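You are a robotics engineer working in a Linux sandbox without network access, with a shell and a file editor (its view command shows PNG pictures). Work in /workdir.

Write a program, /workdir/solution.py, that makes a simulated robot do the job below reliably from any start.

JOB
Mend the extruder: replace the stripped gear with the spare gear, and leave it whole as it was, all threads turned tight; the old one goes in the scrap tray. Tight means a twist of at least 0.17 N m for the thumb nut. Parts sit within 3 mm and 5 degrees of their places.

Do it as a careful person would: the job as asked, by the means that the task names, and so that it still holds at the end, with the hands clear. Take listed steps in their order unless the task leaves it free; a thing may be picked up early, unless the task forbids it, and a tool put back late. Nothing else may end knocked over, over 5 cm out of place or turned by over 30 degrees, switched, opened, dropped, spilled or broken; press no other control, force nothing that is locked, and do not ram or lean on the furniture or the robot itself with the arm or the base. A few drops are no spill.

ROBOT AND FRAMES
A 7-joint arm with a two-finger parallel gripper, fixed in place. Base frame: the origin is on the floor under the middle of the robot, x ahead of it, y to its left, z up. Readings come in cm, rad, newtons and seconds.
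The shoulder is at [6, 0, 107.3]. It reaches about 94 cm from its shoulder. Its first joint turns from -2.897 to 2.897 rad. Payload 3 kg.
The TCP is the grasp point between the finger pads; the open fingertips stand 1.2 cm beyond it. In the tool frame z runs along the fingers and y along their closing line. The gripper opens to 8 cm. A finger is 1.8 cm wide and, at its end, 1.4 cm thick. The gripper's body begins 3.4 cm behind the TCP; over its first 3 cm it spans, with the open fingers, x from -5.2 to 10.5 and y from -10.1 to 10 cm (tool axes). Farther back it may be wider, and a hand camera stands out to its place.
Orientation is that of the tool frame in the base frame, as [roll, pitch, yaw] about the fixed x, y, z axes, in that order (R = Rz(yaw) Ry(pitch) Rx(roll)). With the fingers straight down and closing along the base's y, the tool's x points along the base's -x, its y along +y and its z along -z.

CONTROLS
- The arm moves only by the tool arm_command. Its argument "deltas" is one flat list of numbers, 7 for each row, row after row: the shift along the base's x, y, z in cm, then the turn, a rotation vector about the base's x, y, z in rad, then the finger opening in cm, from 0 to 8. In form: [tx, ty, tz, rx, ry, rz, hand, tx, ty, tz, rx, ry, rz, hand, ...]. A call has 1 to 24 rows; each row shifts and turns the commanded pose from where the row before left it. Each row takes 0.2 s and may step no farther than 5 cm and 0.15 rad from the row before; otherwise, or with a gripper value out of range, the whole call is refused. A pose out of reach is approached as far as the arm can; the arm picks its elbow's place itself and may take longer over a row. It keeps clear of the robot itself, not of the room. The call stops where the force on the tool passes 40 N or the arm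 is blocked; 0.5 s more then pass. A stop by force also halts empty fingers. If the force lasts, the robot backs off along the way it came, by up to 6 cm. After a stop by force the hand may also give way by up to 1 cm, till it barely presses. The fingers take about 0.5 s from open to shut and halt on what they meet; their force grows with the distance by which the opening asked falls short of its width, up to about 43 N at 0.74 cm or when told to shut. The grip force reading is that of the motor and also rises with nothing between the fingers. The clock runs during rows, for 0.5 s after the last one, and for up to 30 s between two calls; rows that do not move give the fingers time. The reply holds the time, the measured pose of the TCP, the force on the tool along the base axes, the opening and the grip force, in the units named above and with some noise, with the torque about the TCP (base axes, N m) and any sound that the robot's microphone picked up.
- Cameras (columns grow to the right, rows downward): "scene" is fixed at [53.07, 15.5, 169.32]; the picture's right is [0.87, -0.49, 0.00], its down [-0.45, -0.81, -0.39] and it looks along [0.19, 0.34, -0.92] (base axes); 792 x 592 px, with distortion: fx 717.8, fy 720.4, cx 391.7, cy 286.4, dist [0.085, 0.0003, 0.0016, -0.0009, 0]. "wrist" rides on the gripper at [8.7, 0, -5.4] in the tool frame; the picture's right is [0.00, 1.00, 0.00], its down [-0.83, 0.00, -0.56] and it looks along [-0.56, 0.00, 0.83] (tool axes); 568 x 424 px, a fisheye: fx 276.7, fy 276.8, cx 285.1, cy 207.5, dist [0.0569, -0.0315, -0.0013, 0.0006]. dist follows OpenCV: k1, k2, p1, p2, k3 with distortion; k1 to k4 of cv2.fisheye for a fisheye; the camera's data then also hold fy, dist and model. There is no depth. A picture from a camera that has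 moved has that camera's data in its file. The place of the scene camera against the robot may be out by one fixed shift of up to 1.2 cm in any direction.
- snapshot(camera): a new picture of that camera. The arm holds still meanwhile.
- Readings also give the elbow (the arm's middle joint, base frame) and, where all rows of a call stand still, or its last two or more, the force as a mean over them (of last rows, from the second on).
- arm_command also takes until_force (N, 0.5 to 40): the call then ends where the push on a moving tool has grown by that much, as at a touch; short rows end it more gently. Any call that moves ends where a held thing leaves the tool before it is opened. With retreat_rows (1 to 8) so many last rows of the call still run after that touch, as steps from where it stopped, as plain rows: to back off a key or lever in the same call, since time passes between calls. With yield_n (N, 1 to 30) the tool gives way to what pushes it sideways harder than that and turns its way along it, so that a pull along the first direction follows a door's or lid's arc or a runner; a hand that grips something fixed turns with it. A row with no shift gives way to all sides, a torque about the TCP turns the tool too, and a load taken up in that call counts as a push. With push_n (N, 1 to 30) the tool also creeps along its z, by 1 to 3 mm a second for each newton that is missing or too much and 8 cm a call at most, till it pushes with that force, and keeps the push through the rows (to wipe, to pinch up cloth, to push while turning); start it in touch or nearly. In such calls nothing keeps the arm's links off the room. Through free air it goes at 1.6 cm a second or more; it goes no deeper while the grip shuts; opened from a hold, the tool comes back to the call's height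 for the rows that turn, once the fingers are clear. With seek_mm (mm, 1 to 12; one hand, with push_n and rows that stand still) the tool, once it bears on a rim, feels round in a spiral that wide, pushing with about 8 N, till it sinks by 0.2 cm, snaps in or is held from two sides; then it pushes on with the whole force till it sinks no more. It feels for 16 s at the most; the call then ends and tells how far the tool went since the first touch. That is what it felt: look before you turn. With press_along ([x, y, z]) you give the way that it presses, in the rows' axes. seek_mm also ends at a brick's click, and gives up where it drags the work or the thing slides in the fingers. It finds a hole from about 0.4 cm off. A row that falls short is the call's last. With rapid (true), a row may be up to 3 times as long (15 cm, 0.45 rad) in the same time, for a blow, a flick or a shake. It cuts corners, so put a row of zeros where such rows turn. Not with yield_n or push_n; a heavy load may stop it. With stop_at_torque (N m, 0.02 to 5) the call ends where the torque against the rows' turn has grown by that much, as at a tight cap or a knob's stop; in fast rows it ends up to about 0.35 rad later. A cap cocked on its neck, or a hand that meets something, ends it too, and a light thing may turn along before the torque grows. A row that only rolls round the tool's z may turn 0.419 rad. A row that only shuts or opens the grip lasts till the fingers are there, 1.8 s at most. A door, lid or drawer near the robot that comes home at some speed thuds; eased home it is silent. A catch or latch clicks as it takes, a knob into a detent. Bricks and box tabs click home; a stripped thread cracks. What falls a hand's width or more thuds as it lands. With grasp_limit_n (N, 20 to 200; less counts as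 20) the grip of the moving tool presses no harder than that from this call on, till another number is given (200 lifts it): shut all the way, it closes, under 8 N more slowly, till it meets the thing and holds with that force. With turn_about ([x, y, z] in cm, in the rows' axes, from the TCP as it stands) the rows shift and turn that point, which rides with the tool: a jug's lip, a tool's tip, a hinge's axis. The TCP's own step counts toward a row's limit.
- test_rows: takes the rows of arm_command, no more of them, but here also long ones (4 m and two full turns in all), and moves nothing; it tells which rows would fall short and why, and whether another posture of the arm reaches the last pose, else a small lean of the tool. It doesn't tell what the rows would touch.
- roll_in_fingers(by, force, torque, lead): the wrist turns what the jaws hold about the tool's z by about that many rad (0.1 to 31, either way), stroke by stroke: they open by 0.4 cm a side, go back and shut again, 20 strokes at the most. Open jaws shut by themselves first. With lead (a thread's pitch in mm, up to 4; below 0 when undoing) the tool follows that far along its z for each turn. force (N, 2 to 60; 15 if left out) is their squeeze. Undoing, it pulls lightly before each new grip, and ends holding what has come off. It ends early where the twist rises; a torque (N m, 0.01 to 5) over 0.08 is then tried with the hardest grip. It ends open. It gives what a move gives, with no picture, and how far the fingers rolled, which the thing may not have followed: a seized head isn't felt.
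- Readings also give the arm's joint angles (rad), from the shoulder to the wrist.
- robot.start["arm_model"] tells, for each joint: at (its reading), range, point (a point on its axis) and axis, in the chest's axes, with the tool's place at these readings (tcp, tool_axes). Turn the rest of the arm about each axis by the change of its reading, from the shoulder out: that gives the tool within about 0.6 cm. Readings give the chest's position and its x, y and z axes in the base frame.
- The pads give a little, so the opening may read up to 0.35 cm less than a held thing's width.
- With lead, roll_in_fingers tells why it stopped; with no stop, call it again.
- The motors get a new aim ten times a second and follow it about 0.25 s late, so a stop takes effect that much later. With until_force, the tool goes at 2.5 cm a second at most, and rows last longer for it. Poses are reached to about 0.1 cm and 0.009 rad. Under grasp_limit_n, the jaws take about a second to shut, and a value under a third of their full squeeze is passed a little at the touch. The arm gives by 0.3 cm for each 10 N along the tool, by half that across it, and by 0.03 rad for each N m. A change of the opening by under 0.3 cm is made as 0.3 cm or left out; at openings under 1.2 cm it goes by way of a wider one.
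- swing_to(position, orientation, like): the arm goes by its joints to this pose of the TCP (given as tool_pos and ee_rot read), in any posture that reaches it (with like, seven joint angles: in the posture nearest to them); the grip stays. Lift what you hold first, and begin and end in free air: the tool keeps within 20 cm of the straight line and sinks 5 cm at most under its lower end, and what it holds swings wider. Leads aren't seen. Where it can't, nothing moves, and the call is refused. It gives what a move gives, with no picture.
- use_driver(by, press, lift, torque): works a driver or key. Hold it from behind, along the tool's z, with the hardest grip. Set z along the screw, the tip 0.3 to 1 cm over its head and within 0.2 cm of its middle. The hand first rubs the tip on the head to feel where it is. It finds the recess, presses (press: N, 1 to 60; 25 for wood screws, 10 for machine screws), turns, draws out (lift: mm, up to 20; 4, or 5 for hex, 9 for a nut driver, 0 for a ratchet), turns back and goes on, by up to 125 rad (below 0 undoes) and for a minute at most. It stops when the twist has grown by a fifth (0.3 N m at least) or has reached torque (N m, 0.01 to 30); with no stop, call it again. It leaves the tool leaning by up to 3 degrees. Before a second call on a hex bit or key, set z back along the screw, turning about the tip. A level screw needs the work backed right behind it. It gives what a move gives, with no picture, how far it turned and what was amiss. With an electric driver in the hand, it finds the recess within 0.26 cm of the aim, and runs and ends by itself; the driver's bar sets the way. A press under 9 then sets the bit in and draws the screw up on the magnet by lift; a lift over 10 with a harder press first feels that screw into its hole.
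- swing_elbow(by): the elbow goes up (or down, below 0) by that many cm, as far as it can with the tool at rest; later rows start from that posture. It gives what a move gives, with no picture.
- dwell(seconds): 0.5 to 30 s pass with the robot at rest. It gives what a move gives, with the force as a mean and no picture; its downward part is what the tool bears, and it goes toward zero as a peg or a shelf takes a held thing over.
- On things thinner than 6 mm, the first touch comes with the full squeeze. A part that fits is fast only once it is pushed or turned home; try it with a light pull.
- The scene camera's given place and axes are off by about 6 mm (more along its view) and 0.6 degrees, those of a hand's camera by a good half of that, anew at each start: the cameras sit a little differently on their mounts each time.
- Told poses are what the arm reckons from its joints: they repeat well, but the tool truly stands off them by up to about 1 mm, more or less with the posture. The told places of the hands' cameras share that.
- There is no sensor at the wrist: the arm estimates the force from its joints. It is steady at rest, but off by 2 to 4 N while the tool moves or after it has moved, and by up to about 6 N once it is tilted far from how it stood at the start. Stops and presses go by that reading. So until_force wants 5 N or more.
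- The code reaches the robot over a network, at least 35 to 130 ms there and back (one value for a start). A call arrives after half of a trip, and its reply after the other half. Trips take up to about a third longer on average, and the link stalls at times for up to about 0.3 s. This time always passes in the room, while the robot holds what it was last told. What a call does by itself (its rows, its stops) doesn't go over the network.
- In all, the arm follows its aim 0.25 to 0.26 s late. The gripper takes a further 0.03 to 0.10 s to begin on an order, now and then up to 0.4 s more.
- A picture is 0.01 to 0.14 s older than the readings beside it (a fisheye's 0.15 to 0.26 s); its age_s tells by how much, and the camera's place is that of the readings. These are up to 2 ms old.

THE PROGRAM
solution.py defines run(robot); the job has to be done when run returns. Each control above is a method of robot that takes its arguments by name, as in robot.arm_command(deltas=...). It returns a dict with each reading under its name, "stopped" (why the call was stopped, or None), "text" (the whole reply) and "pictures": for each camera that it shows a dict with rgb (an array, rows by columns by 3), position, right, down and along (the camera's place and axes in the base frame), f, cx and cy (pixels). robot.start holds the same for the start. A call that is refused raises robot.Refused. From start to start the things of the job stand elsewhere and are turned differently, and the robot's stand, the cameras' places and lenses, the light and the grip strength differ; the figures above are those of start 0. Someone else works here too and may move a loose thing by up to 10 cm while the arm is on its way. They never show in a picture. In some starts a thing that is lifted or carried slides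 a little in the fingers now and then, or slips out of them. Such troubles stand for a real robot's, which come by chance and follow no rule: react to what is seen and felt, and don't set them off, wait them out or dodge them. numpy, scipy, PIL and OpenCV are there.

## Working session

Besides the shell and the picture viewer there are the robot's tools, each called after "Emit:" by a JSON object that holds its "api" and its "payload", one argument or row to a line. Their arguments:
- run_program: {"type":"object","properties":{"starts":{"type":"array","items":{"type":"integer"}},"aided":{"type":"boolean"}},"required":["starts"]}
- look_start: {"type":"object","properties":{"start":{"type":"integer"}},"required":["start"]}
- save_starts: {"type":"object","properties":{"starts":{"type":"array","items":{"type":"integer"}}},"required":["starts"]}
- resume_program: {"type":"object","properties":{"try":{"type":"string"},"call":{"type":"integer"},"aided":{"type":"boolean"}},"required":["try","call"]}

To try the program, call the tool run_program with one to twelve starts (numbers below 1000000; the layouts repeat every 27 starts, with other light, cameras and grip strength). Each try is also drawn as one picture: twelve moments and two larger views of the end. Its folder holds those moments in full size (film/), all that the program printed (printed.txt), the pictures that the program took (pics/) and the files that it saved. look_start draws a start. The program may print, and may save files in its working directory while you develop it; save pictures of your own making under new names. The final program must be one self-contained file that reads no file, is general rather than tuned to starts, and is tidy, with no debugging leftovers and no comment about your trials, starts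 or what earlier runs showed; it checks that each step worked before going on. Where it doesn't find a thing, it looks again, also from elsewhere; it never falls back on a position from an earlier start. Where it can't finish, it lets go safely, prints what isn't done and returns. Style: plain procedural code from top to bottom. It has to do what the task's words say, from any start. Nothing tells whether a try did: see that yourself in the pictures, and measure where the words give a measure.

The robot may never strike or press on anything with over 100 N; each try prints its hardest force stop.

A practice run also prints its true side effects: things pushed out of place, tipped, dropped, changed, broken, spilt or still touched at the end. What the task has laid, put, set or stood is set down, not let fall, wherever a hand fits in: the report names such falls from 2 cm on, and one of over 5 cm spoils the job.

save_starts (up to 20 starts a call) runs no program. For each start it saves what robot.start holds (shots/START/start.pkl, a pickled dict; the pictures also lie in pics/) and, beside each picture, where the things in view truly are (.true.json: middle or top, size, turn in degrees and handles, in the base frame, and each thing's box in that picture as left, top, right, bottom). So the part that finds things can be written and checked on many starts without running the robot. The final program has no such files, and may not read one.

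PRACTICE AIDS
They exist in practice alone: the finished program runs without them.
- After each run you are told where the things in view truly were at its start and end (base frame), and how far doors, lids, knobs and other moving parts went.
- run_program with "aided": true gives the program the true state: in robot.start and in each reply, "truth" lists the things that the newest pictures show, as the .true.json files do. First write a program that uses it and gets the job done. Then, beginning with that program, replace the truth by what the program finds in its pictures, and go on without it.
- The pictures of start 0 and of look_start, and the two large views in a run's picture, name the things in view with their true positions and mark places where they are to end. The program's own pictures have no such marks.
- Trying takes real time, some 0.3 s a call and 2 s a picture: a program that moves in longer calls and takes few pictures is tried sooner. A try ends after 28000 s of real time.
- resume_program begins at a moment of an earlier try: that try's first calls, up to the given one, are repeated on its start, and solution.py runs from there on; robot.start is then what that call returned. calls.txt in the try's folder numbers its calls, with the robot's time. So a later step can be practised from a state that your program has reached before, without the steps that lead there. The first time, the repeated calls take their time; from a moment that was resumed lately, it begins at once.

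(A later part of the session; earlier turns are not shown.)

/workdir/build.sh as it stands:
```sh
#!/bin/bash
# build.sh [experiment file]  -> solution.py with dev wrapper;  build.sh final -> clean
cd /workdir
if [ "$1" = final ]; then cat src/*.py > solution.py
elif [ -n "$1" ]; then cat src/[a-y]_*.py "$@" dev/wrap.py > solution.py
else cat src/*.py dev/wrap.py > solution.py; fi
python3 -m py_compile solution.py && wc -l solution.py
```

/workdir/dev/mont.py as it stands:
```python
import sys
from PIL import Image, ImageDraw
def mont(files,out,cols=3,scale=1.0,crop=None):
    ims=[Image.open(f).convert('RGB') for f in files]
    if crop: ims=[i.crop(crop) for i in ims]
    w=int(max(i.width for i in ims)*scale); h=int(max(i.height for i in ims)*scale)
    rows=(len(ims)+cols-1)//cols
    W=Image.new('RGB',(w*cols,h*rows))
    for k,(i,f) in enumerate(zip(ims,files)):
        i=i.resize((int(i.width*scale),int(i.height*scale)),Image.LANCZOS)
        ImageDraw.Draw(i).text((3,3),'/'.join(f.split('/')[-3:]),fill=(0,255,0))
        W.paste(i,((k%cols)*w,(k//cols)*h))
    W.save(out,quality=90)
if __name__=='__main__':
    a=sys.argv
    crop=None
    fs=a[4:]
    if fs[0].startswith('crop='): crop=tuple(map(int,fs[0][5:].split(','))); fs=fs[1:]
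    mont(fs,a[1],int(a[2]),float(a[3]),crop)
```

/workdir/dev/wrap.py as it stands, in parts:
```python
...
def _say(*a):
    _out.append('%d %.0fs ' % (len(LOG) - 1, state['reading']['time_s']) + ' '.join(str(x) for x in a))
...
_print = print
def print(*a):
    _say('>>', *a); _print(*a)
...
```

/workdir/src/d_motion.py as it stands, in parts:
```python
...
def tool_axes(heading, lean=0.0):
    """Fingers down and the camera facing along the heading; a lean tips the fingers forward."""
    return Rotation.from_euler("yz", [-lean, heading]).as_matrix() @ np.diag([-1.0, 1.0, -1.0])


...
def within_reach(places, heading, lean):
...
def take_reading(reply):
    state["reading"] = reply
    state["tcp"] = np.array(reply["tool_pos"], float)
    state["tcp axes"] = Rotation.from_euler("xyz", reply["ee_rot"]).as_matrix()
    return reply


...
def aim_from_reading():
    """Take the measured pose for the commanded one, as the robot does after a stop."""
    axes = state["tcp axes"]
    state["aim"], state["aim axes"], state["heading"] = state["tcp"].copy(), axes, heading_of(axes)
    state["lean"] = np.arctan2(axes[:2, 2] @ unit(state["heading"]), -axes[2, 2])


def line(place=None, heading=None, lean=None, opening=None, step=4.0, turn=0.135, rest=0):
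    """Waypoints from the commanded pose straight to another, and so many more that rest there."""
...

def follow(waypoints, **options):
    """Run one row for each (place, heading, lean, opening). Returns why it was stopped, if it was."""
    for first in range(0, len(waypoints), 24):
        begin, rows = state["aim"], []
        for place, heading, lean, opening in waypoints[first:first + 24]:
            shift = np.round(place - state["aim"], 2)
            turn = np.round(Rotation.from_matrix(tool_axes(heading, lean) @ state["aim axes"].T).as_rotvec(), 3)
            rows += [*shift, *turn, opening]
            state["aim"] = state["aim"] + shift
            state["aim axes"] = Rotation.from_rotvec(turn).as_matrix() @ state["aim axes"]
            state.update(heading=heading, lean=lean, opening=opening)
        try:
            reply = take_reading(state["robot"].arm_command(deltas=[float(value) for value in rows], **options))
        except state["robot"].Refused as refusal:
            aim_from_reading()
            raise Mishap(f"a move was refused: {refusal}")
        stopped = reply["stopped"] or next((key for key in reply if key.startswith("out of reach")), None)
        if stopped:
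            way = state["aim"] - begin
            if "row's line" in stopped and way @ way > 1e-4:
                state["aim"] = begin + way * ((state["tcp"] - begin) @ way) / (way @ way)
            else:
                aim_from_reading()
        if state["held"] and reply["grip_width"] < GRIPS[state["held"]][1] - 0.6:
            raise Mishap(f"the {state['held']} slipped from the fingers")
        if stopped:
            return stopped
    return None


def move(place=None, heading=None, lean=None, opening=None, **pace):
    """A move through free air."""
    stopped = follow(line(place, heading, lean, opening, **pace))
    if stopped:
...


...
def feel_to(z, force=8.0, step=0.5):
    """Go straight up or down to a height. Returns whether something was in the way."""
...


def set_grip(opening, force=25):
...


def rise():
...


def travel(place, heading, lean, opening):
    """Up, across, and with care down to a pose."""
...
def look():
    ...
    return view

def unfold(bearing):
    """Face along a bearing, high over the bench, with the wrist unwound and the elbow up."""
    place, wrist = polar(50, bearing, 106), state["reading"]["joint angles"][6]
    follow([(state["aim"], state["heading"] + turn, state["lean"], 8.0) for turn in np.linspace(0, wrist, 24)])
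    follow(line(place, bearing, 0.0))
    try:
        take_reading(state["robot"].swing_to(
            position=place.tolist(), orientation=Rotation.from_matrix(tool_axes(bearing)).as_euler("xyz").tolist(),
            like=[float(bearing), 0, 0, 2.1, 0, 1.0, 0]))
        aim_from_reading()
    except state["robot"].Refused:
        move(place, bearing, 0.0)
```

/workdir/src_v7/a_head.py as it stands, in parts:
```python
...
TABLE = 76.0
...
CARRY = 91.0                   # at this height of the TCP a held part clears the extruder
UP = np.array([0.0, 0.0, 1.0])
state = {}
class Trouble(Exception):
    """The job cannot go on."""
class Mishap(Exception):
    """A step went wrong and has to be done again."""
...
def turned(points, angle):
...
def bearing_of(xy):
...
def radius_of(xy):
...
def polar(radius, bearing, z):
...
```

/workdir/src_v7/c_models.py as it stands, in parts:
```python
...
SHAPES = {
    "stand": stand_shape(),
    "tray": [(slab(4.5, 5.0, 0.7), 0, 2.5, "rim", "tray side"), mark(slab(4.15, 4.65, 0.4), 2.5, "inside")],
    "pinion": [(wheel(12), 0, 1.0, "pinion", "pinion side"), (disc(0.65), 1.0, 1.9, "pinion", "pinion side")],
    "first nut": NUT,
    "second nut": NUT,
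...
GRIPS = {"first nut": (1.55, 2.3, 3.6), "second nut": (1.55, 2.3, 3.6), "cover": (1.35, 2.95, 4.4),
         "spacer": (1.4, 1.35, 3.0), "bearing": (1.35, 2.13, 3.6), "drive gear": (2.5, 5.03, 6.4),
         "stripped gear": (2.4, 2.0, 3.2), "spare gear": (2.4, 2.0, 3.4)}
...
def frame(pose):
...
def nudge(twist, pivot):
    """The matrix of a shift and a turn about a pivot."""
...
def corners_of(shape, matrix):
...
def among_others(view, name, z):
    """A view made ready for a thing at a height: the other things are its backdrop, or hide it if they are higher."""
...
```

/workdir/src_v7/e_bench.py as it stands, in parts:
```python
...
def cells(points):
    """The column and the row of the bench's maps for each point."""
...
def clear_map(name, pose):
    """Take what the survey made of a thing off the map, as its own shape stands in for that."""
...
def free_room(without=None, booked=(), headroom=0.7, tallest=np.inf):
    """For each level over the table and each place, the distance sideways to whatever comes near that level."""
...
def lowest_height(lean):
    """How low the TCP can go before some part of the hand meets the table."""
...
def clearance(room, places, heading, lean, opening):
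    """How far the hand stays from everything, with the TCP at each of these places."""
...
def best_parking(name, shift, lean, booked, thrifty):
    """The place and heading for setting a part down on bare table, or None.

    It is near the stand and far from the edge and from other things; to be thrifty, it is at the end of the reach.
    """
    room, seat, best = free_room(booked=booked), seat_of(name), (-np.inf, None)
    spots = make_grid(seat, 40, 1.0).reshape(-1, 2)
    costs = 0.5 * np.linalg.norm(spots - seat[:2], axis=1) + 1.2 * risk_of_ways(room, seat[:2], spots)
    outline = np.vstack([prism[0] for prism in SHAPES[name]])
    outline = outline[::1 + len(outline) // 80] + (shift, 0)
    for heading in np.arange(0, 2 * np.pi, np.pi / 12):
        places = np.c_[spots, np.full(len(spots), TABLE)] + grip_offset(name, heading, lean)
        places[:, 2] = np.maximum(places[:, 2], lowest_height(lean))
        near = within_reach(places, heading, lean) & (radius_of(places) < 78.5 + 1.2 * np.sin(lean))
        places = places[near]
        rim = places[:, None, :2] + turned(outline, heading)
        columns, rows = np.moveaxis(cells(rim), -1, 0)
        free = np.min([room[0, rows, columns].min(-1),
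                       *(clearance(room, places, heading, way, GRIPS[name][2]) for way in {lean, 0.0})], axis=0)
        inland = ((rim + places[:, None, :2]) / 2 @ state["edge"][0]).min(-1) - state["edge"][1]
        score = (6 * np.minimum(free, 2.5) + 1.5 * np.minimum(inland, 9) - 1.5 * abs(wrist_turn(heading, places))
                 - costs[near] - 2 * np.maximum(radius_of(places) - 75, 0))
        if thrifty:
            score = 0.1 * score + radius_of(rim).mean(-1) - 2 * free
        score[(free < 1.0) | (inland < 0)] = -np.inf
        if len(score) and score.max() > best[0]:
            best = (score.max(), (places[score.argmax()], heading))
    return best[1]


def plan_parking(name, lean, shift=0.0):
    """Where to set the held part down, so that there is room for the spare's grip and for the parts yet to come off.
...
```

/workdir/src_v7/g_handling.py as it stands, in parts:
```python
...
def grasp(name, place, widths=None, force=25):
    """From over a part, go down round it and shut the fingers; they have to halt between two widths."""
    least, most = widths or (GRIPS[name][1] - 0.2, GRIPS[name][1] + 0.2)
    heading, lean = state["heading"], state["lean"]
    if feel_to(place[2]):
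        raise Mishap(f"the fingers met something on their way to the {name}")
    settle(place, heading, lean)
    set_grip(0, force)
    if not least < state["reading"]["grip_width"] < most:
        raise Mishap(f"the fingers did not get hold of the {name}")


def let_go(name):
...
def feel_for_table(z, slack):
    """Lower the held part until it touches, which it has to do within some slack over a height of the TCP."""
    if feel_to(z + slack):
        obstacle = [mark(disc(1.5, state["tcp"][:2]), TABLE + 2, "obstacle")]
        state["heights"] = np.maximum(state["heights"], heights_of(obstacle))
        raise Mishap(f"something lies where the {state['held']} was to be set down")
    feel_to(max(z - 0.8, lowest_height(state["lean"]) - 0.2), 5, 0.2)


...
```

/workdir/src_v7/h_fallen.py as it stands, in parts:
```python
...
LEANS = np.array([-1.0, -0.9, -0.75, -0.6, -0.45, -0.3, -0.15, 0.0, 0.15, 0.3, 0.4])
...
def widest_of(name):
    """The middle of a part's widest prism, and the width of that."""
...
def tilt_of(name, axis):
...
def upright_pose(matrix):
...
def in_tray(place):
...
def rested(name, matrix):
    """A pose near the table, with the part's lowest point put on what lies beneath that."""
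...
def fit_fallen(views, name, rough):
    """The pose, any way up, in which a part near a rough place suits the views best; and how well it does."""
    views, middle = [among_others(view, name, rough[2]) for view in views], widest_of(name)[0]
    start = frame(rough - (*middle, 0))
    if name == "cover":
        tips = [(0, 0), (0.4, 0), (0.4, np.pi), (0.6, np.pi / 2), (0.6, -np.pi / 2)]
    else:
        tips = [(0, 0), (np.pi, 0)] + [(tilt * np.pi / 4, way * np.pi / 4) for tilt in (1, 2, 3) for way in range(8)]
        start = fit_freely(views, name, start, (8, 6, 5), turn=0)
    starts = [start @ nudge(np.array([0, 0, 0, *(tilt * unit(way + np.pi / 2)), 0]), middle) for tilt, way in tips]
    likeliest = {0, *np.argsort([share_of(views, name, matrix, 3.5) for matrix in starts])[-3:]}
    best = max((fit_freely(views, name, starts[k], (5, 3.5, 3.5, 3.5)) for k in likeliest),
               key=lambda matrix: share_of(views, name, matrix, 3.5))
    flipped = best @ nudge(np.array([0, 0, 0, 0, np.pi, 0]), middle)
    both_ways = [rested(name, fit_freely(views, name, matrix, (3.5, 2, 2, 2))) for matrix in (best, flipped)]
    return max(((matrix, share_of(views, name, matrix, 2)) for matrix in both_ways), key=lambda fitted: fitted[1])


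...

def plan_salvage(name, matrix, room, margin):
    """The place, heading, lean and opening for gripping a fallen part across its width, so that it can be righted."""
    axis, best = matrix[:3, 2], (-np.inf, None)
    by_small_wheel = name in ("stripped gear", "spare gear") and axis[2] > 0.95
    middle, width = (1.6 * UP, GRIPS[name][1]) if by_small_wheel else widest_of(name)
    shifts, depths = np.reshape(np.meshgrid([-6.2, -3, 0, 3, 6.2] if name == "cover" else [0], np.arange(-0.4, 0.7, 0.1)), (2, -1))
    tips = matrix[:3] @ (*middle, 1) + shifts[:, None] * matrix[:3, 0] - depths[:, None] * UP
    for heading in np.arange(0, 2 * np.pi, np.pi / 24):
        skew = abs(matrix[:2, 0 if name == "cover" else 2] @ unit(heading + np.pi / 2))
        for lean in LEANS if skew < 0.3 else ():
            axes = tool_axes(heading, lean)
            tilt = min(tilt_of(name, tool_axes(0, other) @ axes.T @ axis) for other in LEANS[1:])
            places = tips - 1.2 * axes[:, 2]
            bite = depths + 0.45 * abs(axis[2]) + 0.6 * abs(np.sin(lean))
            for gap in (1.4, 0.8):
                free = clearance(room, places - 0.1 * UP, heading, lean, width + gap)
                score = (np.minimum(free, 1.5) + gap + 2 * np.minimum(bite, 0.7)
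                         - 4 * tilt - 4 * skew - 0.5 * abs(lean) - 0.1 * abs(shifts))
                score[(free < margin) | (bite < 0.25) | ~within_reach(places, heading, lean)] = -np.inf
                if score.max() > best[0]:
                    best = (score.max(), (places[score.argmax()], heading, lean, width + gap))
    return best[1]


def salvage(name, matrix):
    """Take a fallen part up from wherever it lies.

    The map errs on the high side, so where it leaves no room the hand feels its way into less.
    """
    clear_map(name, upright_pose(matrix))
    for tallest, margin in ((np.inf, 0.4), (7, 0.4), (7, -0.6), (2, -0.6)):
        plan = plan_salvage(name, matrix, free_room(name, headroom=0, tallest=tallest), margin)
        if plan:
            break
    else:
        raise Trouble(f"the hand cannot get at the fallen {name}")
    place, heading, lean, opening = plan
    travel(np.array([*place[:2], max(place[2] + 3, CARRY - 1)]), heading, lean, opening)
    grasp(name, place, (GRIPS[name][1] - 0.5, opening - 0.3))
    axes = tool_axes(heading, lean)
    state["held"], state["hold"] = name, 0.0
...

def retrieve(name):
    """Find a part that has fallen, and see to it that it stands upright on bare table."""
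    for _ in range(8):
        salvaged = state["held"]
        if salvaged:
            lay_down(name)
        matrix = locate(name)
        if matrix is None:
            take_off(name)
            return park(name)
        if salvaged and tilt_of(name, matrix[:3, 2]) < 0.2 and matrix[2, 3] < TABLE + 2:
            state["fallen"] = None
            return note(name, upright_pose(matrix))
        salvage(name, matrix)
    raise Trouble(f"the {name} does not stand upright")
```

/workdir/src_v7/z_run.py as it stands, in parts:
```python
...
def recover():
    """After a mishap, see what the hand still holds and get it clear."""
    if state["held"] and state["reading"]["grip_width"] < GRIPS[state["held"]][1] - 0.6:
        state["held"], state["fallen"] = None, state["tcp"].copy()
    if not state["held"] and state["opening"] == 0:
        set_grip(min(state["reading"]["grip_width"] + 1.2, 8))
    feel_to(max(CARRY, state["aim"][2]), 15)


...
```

Emit:
{"api": "run_program", "payload": {
  "starts": [110],
  "aided": true
}}

```text
start 110: the program ran to its end; ended at 8 s after 5 calls; force stops 0; side effects: none; picture: runs/024_start110/film.png
truly, at the start (base frame, cm): extruder stand middle [24.3, 75.0, 81.5], turned -40.0 degrees; motor pinion middle [21.4, 77.5, 82.5], turned -40.0 degrees; spare gear middle [13.1, 60.0, 77.0], turned 175.0 degrees; drive gear middle [26.2, 73.3, 82.8], turned -40.0 degrees; gear cover middle [24.3, 75.0, 85.5], turned -40.0 degrees; thumb nut middle [19.4, 79.1, 86.6], turned -40.0 degrees; thumb nut middle [29.1, 70.8, 86.6], turned -40.0 degrees; stripped gear middle [23.7, 75.5, 82.6], turned -40.0 degrees; scrap tray top [0.7, 77.1, 76.4], turned -45.0 degrees
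truly, at the end (base frame, cm): extruder stand middle [24.3, 75.0, 81.5], turned -40.0 degrees; motor pinion middle [21.4, 77.5, 82.5], turned -40.0 degrees; spare gear middle [13.1, 60.0, 77.0], turned 175.0 degrees; drive gear middle [26.2, 73.3, 82.8], turned -40.0 degrees; thrust bearing middle [26.2, 73.3, 84.5], turned -40.0 degrees; gear cover middle [24.3, 75.0, 85.5], turned -40.0 degrees; thumb nut middle [19.4, 79.1, 86.6], turned -40.0 degrees; thumb nut middle [29.1, 70.8, 86.6], turned -40.0 degrees; stripped gear middle [23.7, 75.5, 82.6], turned -40.0 degrees; scrap tray top [0.7, 77.1, 76.4], turned -45.0 degrees
125 would fall short: row 1, 2, 3 (row 1: the arm would meet the robot's body; short by 1.9 cm and 0.0 rad; another posture of the arm reaches the last pose)
135 would fall short: row 1, 2, 3 (row 1: the arm would meet the robot's body; short by 11.9 cm and 0.0 rad; another posture of the arm reaches the last pose)
145 would fall short: row 1, 2, 3 (row 1: the arm would meet the robot's body; short by 21.9 cm and 0.0 rad; another posture of the arm reaches the last pose)
back every row is in reach
[0.435, -0.513, 1.901, 1.752, -0.833, 2.169, -2.752]
real 6 cpu 1 sim 0 calls 6
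```

```bash
cd /workdir && python3 - <<'E'
s=open('dev/e13.py').read()
a=s.split('    b0 = bearing_of')[0]
a+='''    place, wrist = polar(50, b, 106), state["reading"]["joint angles"][6]
    follow([(state["aim"], state["heading"] + turn, state["lean"], 8.0) for turn in np.linspace(0, wrist, 24)])
    r = robot.test_rows(deltas=[*map(float, place - state['aim']), 0, 0, 0, 8]); print({k: v for k, v in r.items() if k not in _KNOWN or k == 'stopped'})
    for radius, bearing, z in ((46, 2.3, 112), (46, 2.7, 112), (42, 3.05, 118), (24, 3.15, 134), (10, 3.1, 138), (10, 2.4, 138), (10, 1.7, 138), (12, 1.0, 138), (35, 1.0, 128)):
        print(radius, bearing, follow(line(polar(radius, bearing, z), bearing)), state['reading']['joint angles'], state['reading']['elbow'], state['tcp'])
        if bearing == 1.7: look()
    unfold(b); print(state['reading']['joint angles'])
    move(polar(50, b, 112), b + 2.0, 0.0); move(None, None, 1.3); look()
'''
open('dev/e13.py','w').write(a)
E
./build.sh dev/e13.py
```

```text
1551 solution.py
```

Emit:
{"api": "run_program", "payload": {
  "starts": [110],
  "aided": true
}}

```text
start 110: the program ran to its end; ended at 39 s after 18 calls; force stops 0; side effects: none; picture: runs/025_start110/film.png
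truly, at the start (base frame, cm): extruder stand middle [24.3, 75.0, 81.5], turned -40.0 degrees; motor pinion middle [21.4, 77.5, 82.5], turned -40.0 degrees; spare gear middle [13.1, 60.0, 77.0], turned 175.0 degrees; drive gear middle [26.2, 73.3, 82.8], turned -40.0 degrees; gear cover middle [24.3, 75.0, 85.5], turned -40.0 degrees; thumb nut middle [19.4, 79.1, 86.6], turned -40.0 degrees; thumb nut middle [29.1, 70.8, 86.6], turned -40.0 degrees; stripped gear middle [23.7, 75.5, 82.6], turned -40.0 degrees; scrap tray top [0.7, 77.1, 76.4], turned -45.0 degrees
truly, at the end (base frame, cm): extruder stand middle [24.3, 75.0, 81.5], turned -40.0 degrees; motor pinion middle [21.4, 77.5, 82.5], turned -40.0 degrees; spare gear middle [13.1, 60.0, 77.0], turned 175.0 degrees; drive gear middle [26.2, 73.3, 82.8], turned -40.0 degrees; gear cover middle [24.3, 75.0, 85.5], turned -40.0 degrees; thumb nut middle [19.4, 79.1, 86.6], turned -40.0 degrees; thumb nut middle [29.1, 70.8, 86.6], turned -40.0 degrees; stripped gear middle [23.7, 75.5, 82.6], turned -40.0 degrees; scrap tray top [0.7, 77.1, 76.4], turned -45.0 degrees; bed up button middle [45.1, 66.9, 81.2], slid to -0.0 (shut 0.0, open 0.2)
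truly, parts that move: bed up button slides from 0 (shut) to 2 (open) mm: -0 at the start, -0 to -0 on the way, -0 at the end; bed down button slides from 0 (shut) to 2 (open) mm: -0 at the start, -0 to -0 on the way, -0 at the end; motors free button slides from 0 (shut) to 2 (open) mm: -0 at the start, -0 to -0 on the way, -0 at the end; stop button slides from 0 (shut) to 2 (open) mm: -0 at the start, -0 to -0 on the way, -0 at the end; fan dial turns from -60 (shut) to 60 (open) degrees: -60 at the start, -60 to -60 on the way, -60 at the end
{'stopped': None, 'would fall short': "row 1 (row 1: the arm would meet the robot's body; short by 25.7 cm and 0.0 rad; another posture of the arm reaches the last pose)"}
46 2.3 None [1.41, -0.435, 0.789, 2.253, 0.318, 1.225, -0.264] [-1.1, -7.02, 138.38] [-24.65  34.32 111.93]
46 2.7 None [1.648, -0.517, 0.911, 2.244, 0.421, 1.264, -0.344] [0.41, -11.7, 137.3] [-35.56  19.67 111.98]
42 3.05 None [1.957, -0.731, 0.819, 2.213, 0.511, 1.492, -0.471] [6.79, -17.9, 134.6] [-35.76   3.89 117.97]
24 3.15 None [2.152, -1.012, 0.377, 2.058, 0.36, 2.04, -0.628] [16.01, -20.7, 130.49] [-17.99  -0.21 133.98]
10 3.1 None [2.218, -1.159, 0.131, 2.009, 0.168, 2.278, -0.721] [20.6, -21.09, 127.4] [ -3.95   0.47 138.02]
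10 2.4 None [1.911, -1.117, 0.08, 2.016, 0.098, 2.241, -0.393] [13.6, -23.6, 128.49] [ -1.36   6.74 138.05]
10 1.7 None [1.628, -1.1, 0.01, 2.023, 0.017, 2.22, -0.054] [7.31, -24.39, 129.02] [  4.71   9.94 138.05]
12 1.0 None [1.339, -1.068, -0.073, 2.016, -0.073, 2.192, 0.264] [1.12, -23.21, 129.7] [ 12.45  10.15 138.05]
35 1.0 None [1.396, -0.644, -0.26, 2.114, -0.152, 1.658, 0.171] [5.9, -12.79, 137.4] [ 24.95  29.45 127.95]
[1.375, -0.131, -0.045, 2.25, -0.01, 1.019, 0.01]
real 22 cpu 1 sim 39 calls 19
```

```bash
cd /workdir && ls runs/025_start110/pics; python3 dev/mont.py /tmp/m.png 2 0.8 $(ls runs/025_start110/pics/*wrist.png | tail -2)
```

```text
000_scene.json
000_scene.png
000_wrist.json
000_wrist.png
013_wrist.json
013_wrist.png
024_wrist.json
024_wrist.png
```

View /tmp/m.png

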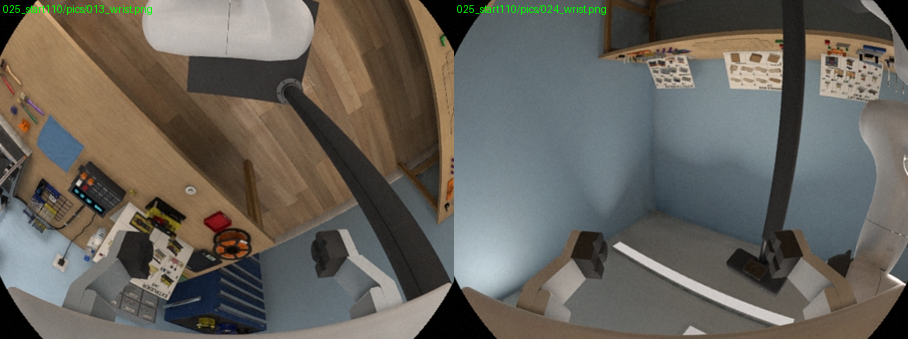

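```bash
cd /workdir && python3 - <<'E'
def sub(path, old, new, n=1):
    s=open(path).read(); assert s.count(old)>=1, (path, old); open(path,'w').write(s.replace(old,new) if n==0 else s.replace(old,new,n))
s=open('src/d_motion.py').read()
old=s[s.index('def unfold(bearing):'):]
new='''def unfold(bearing):
    """Face along a bearing, high over the bench, with the wrist unwound and the elbow up.

    An arm that is caught behind the mast on the robot's stand goes round that, and in over the shoulder.
    """
    robot, place, wrist = state["robot"], polar(50, bearing, 106), state["reading"]["joint angles"][6]
    follow([(state["aim"], state["heading"] + turn, state["lean"], 8.0) for turn in np.linspace(0, wrist, 24)])
    way = [*(place - state["aim"]).tolist(), 0, 0, 0, 8.0]
    if bearing_of(state["aim"]) > 1.9 and "would fall short" in robot.test_rows(deltas=way):
        for radius, side, z in ((48, 2.35, 112), (48, 2.7, 112), (42, 3.05, 118), (10, 3.1, 138), (10, 2, 138), (12, 1, 138)):
            follow(line(polar(radius, side, z), side))
    follow(line(place, bearing, 0.0))
    try:
        take_reading(robot.swing_to(
            position=place.tolist(), orientation=Rotation.from_matrix(tool_axes(bearing)).as_euler("xyz").tolist(),
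            like=[float(bearing), 0, 0, 2.1, 0, 1.0, 0]))
        aim_from_reading()
    except robot.Refused:
        move(place, bearing, 0.0)
'''
sub('src/d_motion.py',old,new)
sub('src/d_motion.py','''        if state["held"] and reply["grip_width"] < GRIPS[state["held"]][1] - 0.6:
''','''        if has_slipped():
''')
sub('src/d_motion.py','''def follow(waypoints''','''def has_slipped():
    return state["held"] and state["reading"]["grip_width"] < state["least width"]


def follow(waypoints''')
sub('src/z_run.py','''    if state["held"] and state["reading"]["grip_width"] < GRIPS[state["held"]][1] - 0.6:
''','''    if has_slipped():
''')
sub('src/g_handling.py','''        raise Mishap(f"the fingers did not get hold of the {name}")
''','''        raise Mishap(f"the fingers did not get hold of the {name}")
    state["least width"] = least - 0.4
''')
sub('src/g_handling.py','''lowest_height(state["lean"]) - 0.2), 5, 0.2)''','''lowest_height(state["lean"]) - 0.2), 5, 0.13)''')
s=open('src/h_fallen.py').read()
old=s[s.index('def plan_salvage('):s.index('def retrieve(')]
new='''def plan_salvage(name, matrix, room, margin):
    """The place, heading, lean and opening for gripping a fallen part, and whether that grip can right it.

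    A grip across its width can; any other one serves to take the part to where there is room for that.
    """
    axis, best = matrix[:3, 2], (-np.inf, None)
    by_small_wheel = name in ("stripped gear", "spare gear") and axis[2] > 0.95
    middle, width = (1.6 * UP, GRIPS[name][1]) if by_small_wheel else widest_of(name)
    middle = matrix[:3] @ (*middle, 1)
    shifts, depths = np.reshape(np.meshgrid([-6.2, -3, 0, 3, 6.2] if name == "cover" else [0], np.arange(-0.4, 0.7, 0.1)), (2, -1))
    tips = middle + shifts[:, None] * matrix[:3, 0] - depths[:, None] * UP
    for heading in np.arange(0, 2 * np.pi, np.pi / 24):
        closing = tool_axes(heading)[:, 1]
        skew = abs(matrix[:3, 0 if name == "cover" else 2] @ closing)
        across = skew < 0.3
        ends = np.array([-width, width]) / 2 if across else (corners_of(SHAPES[name], matrix) - middle) @ closing
        for lean in LEANS if np.ptp(ends) < 6.5 else ():
            axes = tool_axes(heading, lean)
            tilt = min(tilt_of(name, tool_axes(0, other) @ axes.T @ axis) for other in LEANS[1:]) if across else np.pi
            places = tips - 1.2 * axes[:, 2] + closing * (ends.min() + ends.max()) / 2
            bite = depths + 0.45 * abs(axis[2]) + 0.6 * abs(np.sin(lean))
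            for gap in (1.4, 0.8):
                free = clearance(room, places - 0.1 * UP, heading, lean, np.ptp(ends) + gap)
                score = (np.minimum(free, 1.5) + gap + 2 * np.minimum(bite, 0.7) - 4 * tilt
                         - 4 * skew * np.sqrt(abs(1 - skew ** 2)) - 0.5 * abs(lean) - 0.1 * abs(shifts))
                score[(free < margin) | (bite < 0.25) | ~within_reach(places, heading, lean)] = -np.inf
                if score.max() > best[0]:
                    best = (score.max(), (places[score.argmax()], heading, lean, np.ptp(ends) + gap, across))
    return best[1]


def salvage(name, matrix):
    """Take a fallen part up from wherever it lies.

    The map errs on the high side, so where it leaves no room the hand feels its way into less.
    """
    clear_map(name, upright_pose(matrix))
    for tallest, margin in ((np.inf, 0.4), (7, 0.4), (7, -0.6), (2, -0.6)):
        plan = plan_salvage(name, matrix, free_room(name, headroom=0, tallest=tallest), margin)
        if plan:
            break
    else:
        raise Trouble(f"the hand cannot get at the fallen {name}")
    place, heading, lean, opening, across = plan
    travel(np.array([*place[:2], max(place[2] + 3, CARRY - 1)]), heading, lean, opening)
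    grasp(name, place, (0.6, opening - 0.3))
    axes = tool_axes(heading, lean)
    state.update(held=name, hold=0.0, rightable=across)
    state["in hand"] = np.c_[axes.T @ matrix[:3, :3], axes.T @ (matrix[:3, 3] - place)]
    if feel_to(max(place[2] + 3, CARRY), 12):
        raise Mishap(f"the {name} sticks on its way up")


def lay_down(name):
    """Set the salvaged part down on bare table, as nearly upright as the grip and the hand's lean allow."""
    def touch_height(lean):
        return TABLE - corners_of(SHAPES[name], tool_axes(0, lean) @ state["in hand"])[:, 2].min()

    def cost(lean):
        gap = max(lowest_height(lean) - touch_height(lean), 0)
        tilt = tilt_of(name, tool_axes(0, lean) @ state["in hand"][:, 2]) if state["rightable"] else abs(lean - state["lean"])
        return tilt + 0.2 * gap + 9 * (gap > 1.5)

    for lean in sorted(LEANS, key=cost):
        plan = plan_parking(name, lean, (tool_axes(0, lean) @ state["in hand"])[0, 3])
        if plan:
            break
    else:
        raise Trouble(f"there is no room on the table for the {name}")
    place, heading = plan
    height = max(touch_height(lean), lowest_height(lean))
    travel(np.array([*place[:2], height + 4]), heading, lean, None)
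    feel_for_table(height, 1.5)
    state["held"], state["fallen"] = None, place + tool_axes(heading, lean) @ state["in hand"][:, 3]
    set_grip(min(state["reading"]["grip_width"] + 2.0, 8.0))
    rise()


'''
sub('src/h_fallen.py',old,new)
sub('src/h_fallen.py','''    views, middle = [among_others(view, name, rough[2]) for view in views], widest_of(name)[0]
''','''    views = [among_others(view, name, max(rough[2], TABLE + 2.5 * in_tray(rough))) for view in views]
    middle = widest_of(name)[0]
''')
sub('src/e_bench.py','''        if thrifty:
            score =''','''        if state["fallen"] is not None and name == state["held"]:
            score += 3 * np.minimum(room[(8, *cells(places).T[::-1])], 12)
        if thrifty:
            score =''')
sub('src/e_bench.py','''    It is near the stand and far from the edge and from other things; to be thrifty, it is at the end of the reach.
''','''    It is near the stand and far from the edge and from other things; to be thrifty, it is at the end of the reach.
    A salvaged part may have to be gripped from any side, so it gets a wide berth from all that is tall.
''')
E
grep -n "np.round(r\[1:\]" dev/wrap.py | cut -c1-80; cat dev/l.py dev/h.py; cat dev/e11.py
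```

```text
61:_spy('plan_salvage', lambda r, name, m, room, margin: _say('salvage', name, m
exec(open('h.py').read())
import copy
cv2.setNumThreads(1)
B=pickle.load(open('/tmp/lost.pkl','rb'))
def get(b):
    state.update(copy.deepcopy(b['state'])); state.update(b['map']); state['at'].pop(b['name'],0)
    return [make_view(dict(p,rgb=cv2.imdecode(p['rgb'],1)),8) for p in b['pics']]
def crop(v,c,h=34,k=2):
    x,y=np.clip(project(v,c),h,(567-h,423-h)).astype(int)
    return cv2.resize((255*(v['rgb'][y-h:y+h,x-h:x+h]/255.)**.7).astype(np.uint8),None,fx=k,fy=k,interpolation=cv2.INTER_CUBIC)
exec(open('env.py').read())
import time
NM={'thumb nut':'first nut','gear cover':'cover','axle spacer':'spacer','thrust bearing':'bearing','drive gear':'drive gear','stripped gear':'stripped gear','spare gear':'spare gear','scrap tray':'tray','extruder stand':'stand'}
def overlay(v,shape,M,k=2,m=10):
    rel=seen_from(v,M); px=lens(v,corners_of(shape,rel)); lo=np.clip(px.min(0)-m,0,(560,416)).astype(int); w=(*lo,*np.clip(px.max(0)+m,lo+8,(568,424)).astype(int))
    c=paint(v,shape,rel,w,k)
    im=cv2.resize((255*(v['rgb'][w[1]:w[3],w[0]:w[2]]/255.)**.7).astype(np.uint8),None,fx=k,fy=k,interpolation=cv2.INTER_CUBIC)
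    e=(c!=np.roll(c,1,0))|(c!=np.roll(c,1,1)); im[e]=im[e]//2+np.uint8([0,127,127]); return im
def tpose(t): return np.array([*t['centre'][:2],t['foot_top_z'][0],np.radians(t['yaw'])])
def restore(d):
    state.update(d['state']); v=make_view(d['pic'],d['pose']['grip_width']); v['hand']=np.array([*state['tcp'],heading_of(state['tcp axes'])]); return v
def begin(robot):
    state.clear()
    state.update(robot=robot, mount=np.zeros(6), opening=8.0, held=None, edge=None, at={}, raised={})
    state["fitted"] = {name: 0.0 for name in SEATS if name != "spare gear"}
    take_reading(robot.start)
    aim_from_reading()
    camera = robot.start["pictures"]["wrist"]
    state["camera place"] = (np.array(camera["position"]) - state["tcp"]) @ state["tcp axes"]
    state["camera axes"] = np.array([camera["right"], camera["down"], camera["along"]]) @ state["tcp axes"]

def tr(name):
    T = [t for t in state['robot'].truth if t['name'] == NM.get(name, name) and 'centre' in t]
    if 'nut' in name and len(T) == 2:
        other = 'second nut' if name == 'first nut' else 'first nut'
        o = seat_of(other)[:2] if other in state['fitted'] else state['at'].get(other, seat_of(other))[:2]
        T.sort(key=lambda t: -np.linalg.norm(np.array(t['centre'][:2]) - o))
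    return T[0] if T else None

def clear_away(name, t):
    c = np.array(t['centre']); s = state['at']['stand']; w = turned(c[:2] - s[:2], -s[3])
    state['at'][name] = np.array([*c[:2], TABLE, np.radians(t['yaw'])])
    if t['foot_top_z'][0] > 80 and abs(w[0]) < 9 and abs(w[1]) < 5:
        h = seat_heading('spacer', 0); travel(np.array([*c[:2], CARRY]), h, 0.0, GRIPS[name][2] + .6)
        feel_to(c[2] + 0.8); set_grip(0, 30); print('stand grab', state['reading']['grip_width'], state['tcp'])
        feel_to(CARRY, 12); del state['at'][name]
        p, h = plan_parking(name, 0, 0.0); travel(p + 2 * UP, h, 0.0, None); feel_to(p[2], 5); set_grip(GRIPS[name][2] + .6); rise()
        state['at'][name] = np.array([*p[:2], TABLE, h]); return False
    return t['tilt'] < 3 and abs(t['foot_top_z'][0] - 76) < .1


def drop(name, goal, heading, rng, back):
    o = GRIPS[name][2]; seat = seat_of(name)[:2]; d = rng.uniform(0.7, 8.5) if rng.random() < .85 else 0
    rise(); via = turning_place(state['aim'][:2], goal[:2], 0.0)
    if back:
        move(np.array([*via, CARRY]), step=1.6); move(None, heading, 0.0)
    way = line(np.array([*(seat if back else via), CARRY]), step=1.6)
    k = int(np.argmin([abs(np.linalg.norm(w[0][:2] - seat) - d) for w in way])); state['held'] = None
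    if d == 0:
        if back: follow(way)
        set_grip(o); at = state['tcp'].copy()
    else:
        at = way[k][0]; follow(way[:k] + [(*w[:3], o) for w in way[k:k + 4]])
    take_reading(state['robot'].dwell(seconds=2.0))
    _say('LOST', name, *at); look_round(at); t = tr(name)
    if t is None:
        survey(bearing_of(state['at']['stand'])); t = tr(name)
    if t is None:
        print('DROP', name, at, 'unseen'); return None
    c = np.array(t['centre']); u = turned(at[:2] - state['at']['stand'][:2], -state['at']['stand'][3]); w = turned(c[:2] - state['at']['stand'][:2], -state['at']['stand'][3])
    print('DROP', name, 'from', u.round(1), 'to', w.round(1), 'z', t['foot_top_z'], 'tilt', t['tilt'], 'moved %.1f' % np.linalg.norm(c[:2] - at[:2]))
    if c[2] > 70 and np.linalg.norm(c[:2] - at[:2]) > 6:
        _say('LOST', name, *c); look_round(c)
    return t

def run(robot):
    begin(robot); get_to_know_bench(); rng = np.random.default_rng(int(abs(state['mount'][0]) * 1e6))
    find('tray'); find('spare gear'); again = []
    plan = plan_grip('spare gear')
    if plan is None or plan[2]: pick_up('spare gear'); park('spare gear')
    for name in ["first nut", "second nut", "cover", "spacer", "bearing", "drive gear", "stripped gear"]:
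        try:
            take_off(name); place, heading = plan_parking(name, state['hold'], 0.0)
            t = drop(name, place, heading, rng, False)
            if t and clear_away(name, t): again.append(name)
        except (Mishap, Trouble) as e:
            print('ERR', name, e); recover(); state['fitted'].pop(name, 0)
    for name in ['spare gear'] + [n for n in again[::-1] if n != 'stripped gear']:
        try:
            pick_up(name); t = drop(name, seat_of(name), seat_heading(name, state['hold']), rng, True)
            if t: state['at'][name] = np.array([*t['centre'][:2], TABLE, np.radians(t['yaw'])])
        except (Mishap, Trouble) as e:
            print('ERR', name, e); recover()
```

```bash
cd /workdir && python3 - <<'E'
def sub(path, old, new):
    s=open(path).read(); assert s.count(old)==1, (path, old); open(path,'w').write(s.replace(old,new))
sub('src/h_fallen.py','grasp(name, place, (0.6, opening - 0.3))','grasp(name, place, (GRIPS[name][1] - 0.5 if across else 0.6, opening - 0.3))')
E
cat > dev/t20.py <<'E'
exec(open('l.py').read())
rng=np.random.default_rng(int(sys.argv[1])); res=[]; pts=[]
runs=sorted({b['run'] for b in B})
for it in range(int(sys.argv[2])):
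    run=runs[rng.integers(len(runs))]; C=[b for b in B if b['run']==run and b['name'] in ('first nut','second nut','spacer','bearing')]; b=C[rng.integers(len(C))]
    state.update(copy.deepcopy(b['state'])); state.update(copy.deepcopy(b['map'])); n=b['name']; state['at'].pop(n,0); state['fitted'].pop(n,0); state.update(held=None,heading=0.,lean=0.,fallen=None)
    room=free_room(n,headroom=0)
    while True:
        p=b['at'][:2]+rng.normal(0,6,2)
        if room[(0,*cells(p)[::-1])]>1.0 and p@state['edge'][0]>state['edge'][1]+.5: break
    side=rng.random()<.6; mid,w=widest_of(n)
    M=frame((*p,TABLE,rng.uniform(0,6.28)))@nudge(np.array([0,0,0,0,np.pi/2*side,0]),mid); M=rested(n,M)
    clear_map(n,upright_pose(M))
    for lv,(tl,mg) in enumerate(((np.inf, 0.4), (7, 0.4), (7, -0.6), (2, -0.6))):
        pl=plan_salvage(n,M,free_room(n,headroom=0,tallest=tl),mg)
        if pl: break
    s=state['at']['stand']; u=turned(p-s[:2],-s[3])
    res.append((side,lv if pl else 9,bool(pl and pl[4])))
    if not pl: print('none',run,n,side,u.round(1),'r %.0f'%radius_of(p),flush=True)
import collections; print(sorted(collections.Counter(res).items()))
E
cd dev; export OMP_NUM_THREADS=1 OPENBLAS_NUM_THREADS=1; time (python3 t20.py 1 120 & python3 t20.py 2 120; wait)
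```

```text
none 015_start55 spacer True [-0.5  5.9] r 72
none 015_start17 spacer True [-10.7   6.3] r 82
none 015_start59 spacer True [-3.4  9.7] r 84
none 015_start64 first nut True [-10.4   2.6] r 82
none 015_start76 second nut True [3.5 6.6] r 77
none 015_start76 second nut True [6.4 6.9] r 79
none 015_start64 first nut True [-7.4  6.4] r 83
none 015_start55 second nut True [-2.   7.9] r 74
none 015_start66 second nut True [13.5  4.5] r 83
none 015_start17 first nut True [-10.8   6.7] r 82
none 015_start64 first nut True [-11.8   3. ] r 83
none 015_start64 first nut True [-12.6   1.3] r 82
[((False, 0, True), 40), ((False, 2, True), 3), ((False, 3, True), 1), ((True, 0, False), 24), ((True, 0, True), 36), ((True, 1, False), 3), ((True, 2, False), 3), ((True, 3, False), 1), ((True, 3, True), 1), ((True, 9, False), 8)]
[((False, 0, True), 47), ((False, 1, True), 4), ((False, 2, True), 5), ((False, 3, True), 1), ((True, 0, False), 18), ((True, 0, True), 33), ((True, 1, True), 1), ((True, 2, False), 2), ((True, 2, True), 2), ((True, 3, False), 2), ((True, 3, True), 1), ((True, 9, False), 4)]
real	1m13.345s
user	2m23.227s
sys	0m0.773s
```

```bash
cd /workdir && cat > dev/inject.py <<'E'

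# ======== injected slips
_follow = follow
_inj = {'rng': None, 'held': None, 'left': np.inf}
def follow(waypoints, **options):
    if _inj['rng'] is None and abs(state['mount'][0]) > 0: _inj['rng'] = np.random.default_rng(int(abs(state['mount'][0]) * 1e6))
    if state['held'] != _inj['held']:
        _inj['held'] = state['held']; rng = _inj['rng']
        small = state['held'] in ('first nut', 'second nut', 'spacer', 'bearing')
        _inj['left'] = rng.uniform(0, 26) if state['held'] and state['fallen'] is None and rng.random() < (0.45 if small else 0.35) else np.inf
    if state['held'] and np.isfinite(_inj['left']):
        p = state['aim']
        for k, w in enumerate(waypoints):
            _inj['left'] -= np.linalg.norm(w[0] - p) * (1 if w[0][2] > 87 else 0.3); p = w[0]
            if _inj['left'] < 0:
                _inj['left'] = np.inf
                if k and _follow(waypoints[:k], **options): return 'x'
                name, state['held'] = state['held'], None
                _follow([(*w[:3], min(state['reading']['grip_width'] + 1.6, 8))] * 4); _follow([(*w[:3], 0)])
                state['held'] = name
                s = state['at']['stand']; _say('>> INJECT', name, turned(p[:2] - s[:2], -s[3]).round(1), 'z %.1f' % p[2])
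                if has_slipped(): raise Mishap('slip')
                return _follow(waypoints[k:], **options)
    return _follow(waypoints, **options)
_print2 = print
def print(*a):
    _say('>>', *a)
    if not a[0].startswith('Trying'): _print(*a)
E
cat src/*.py dev/wrap.py dev/inject.py > solution.py; python3 -m py_compile solution.py; cp -r src src_v8
```

```text
(no output)
```

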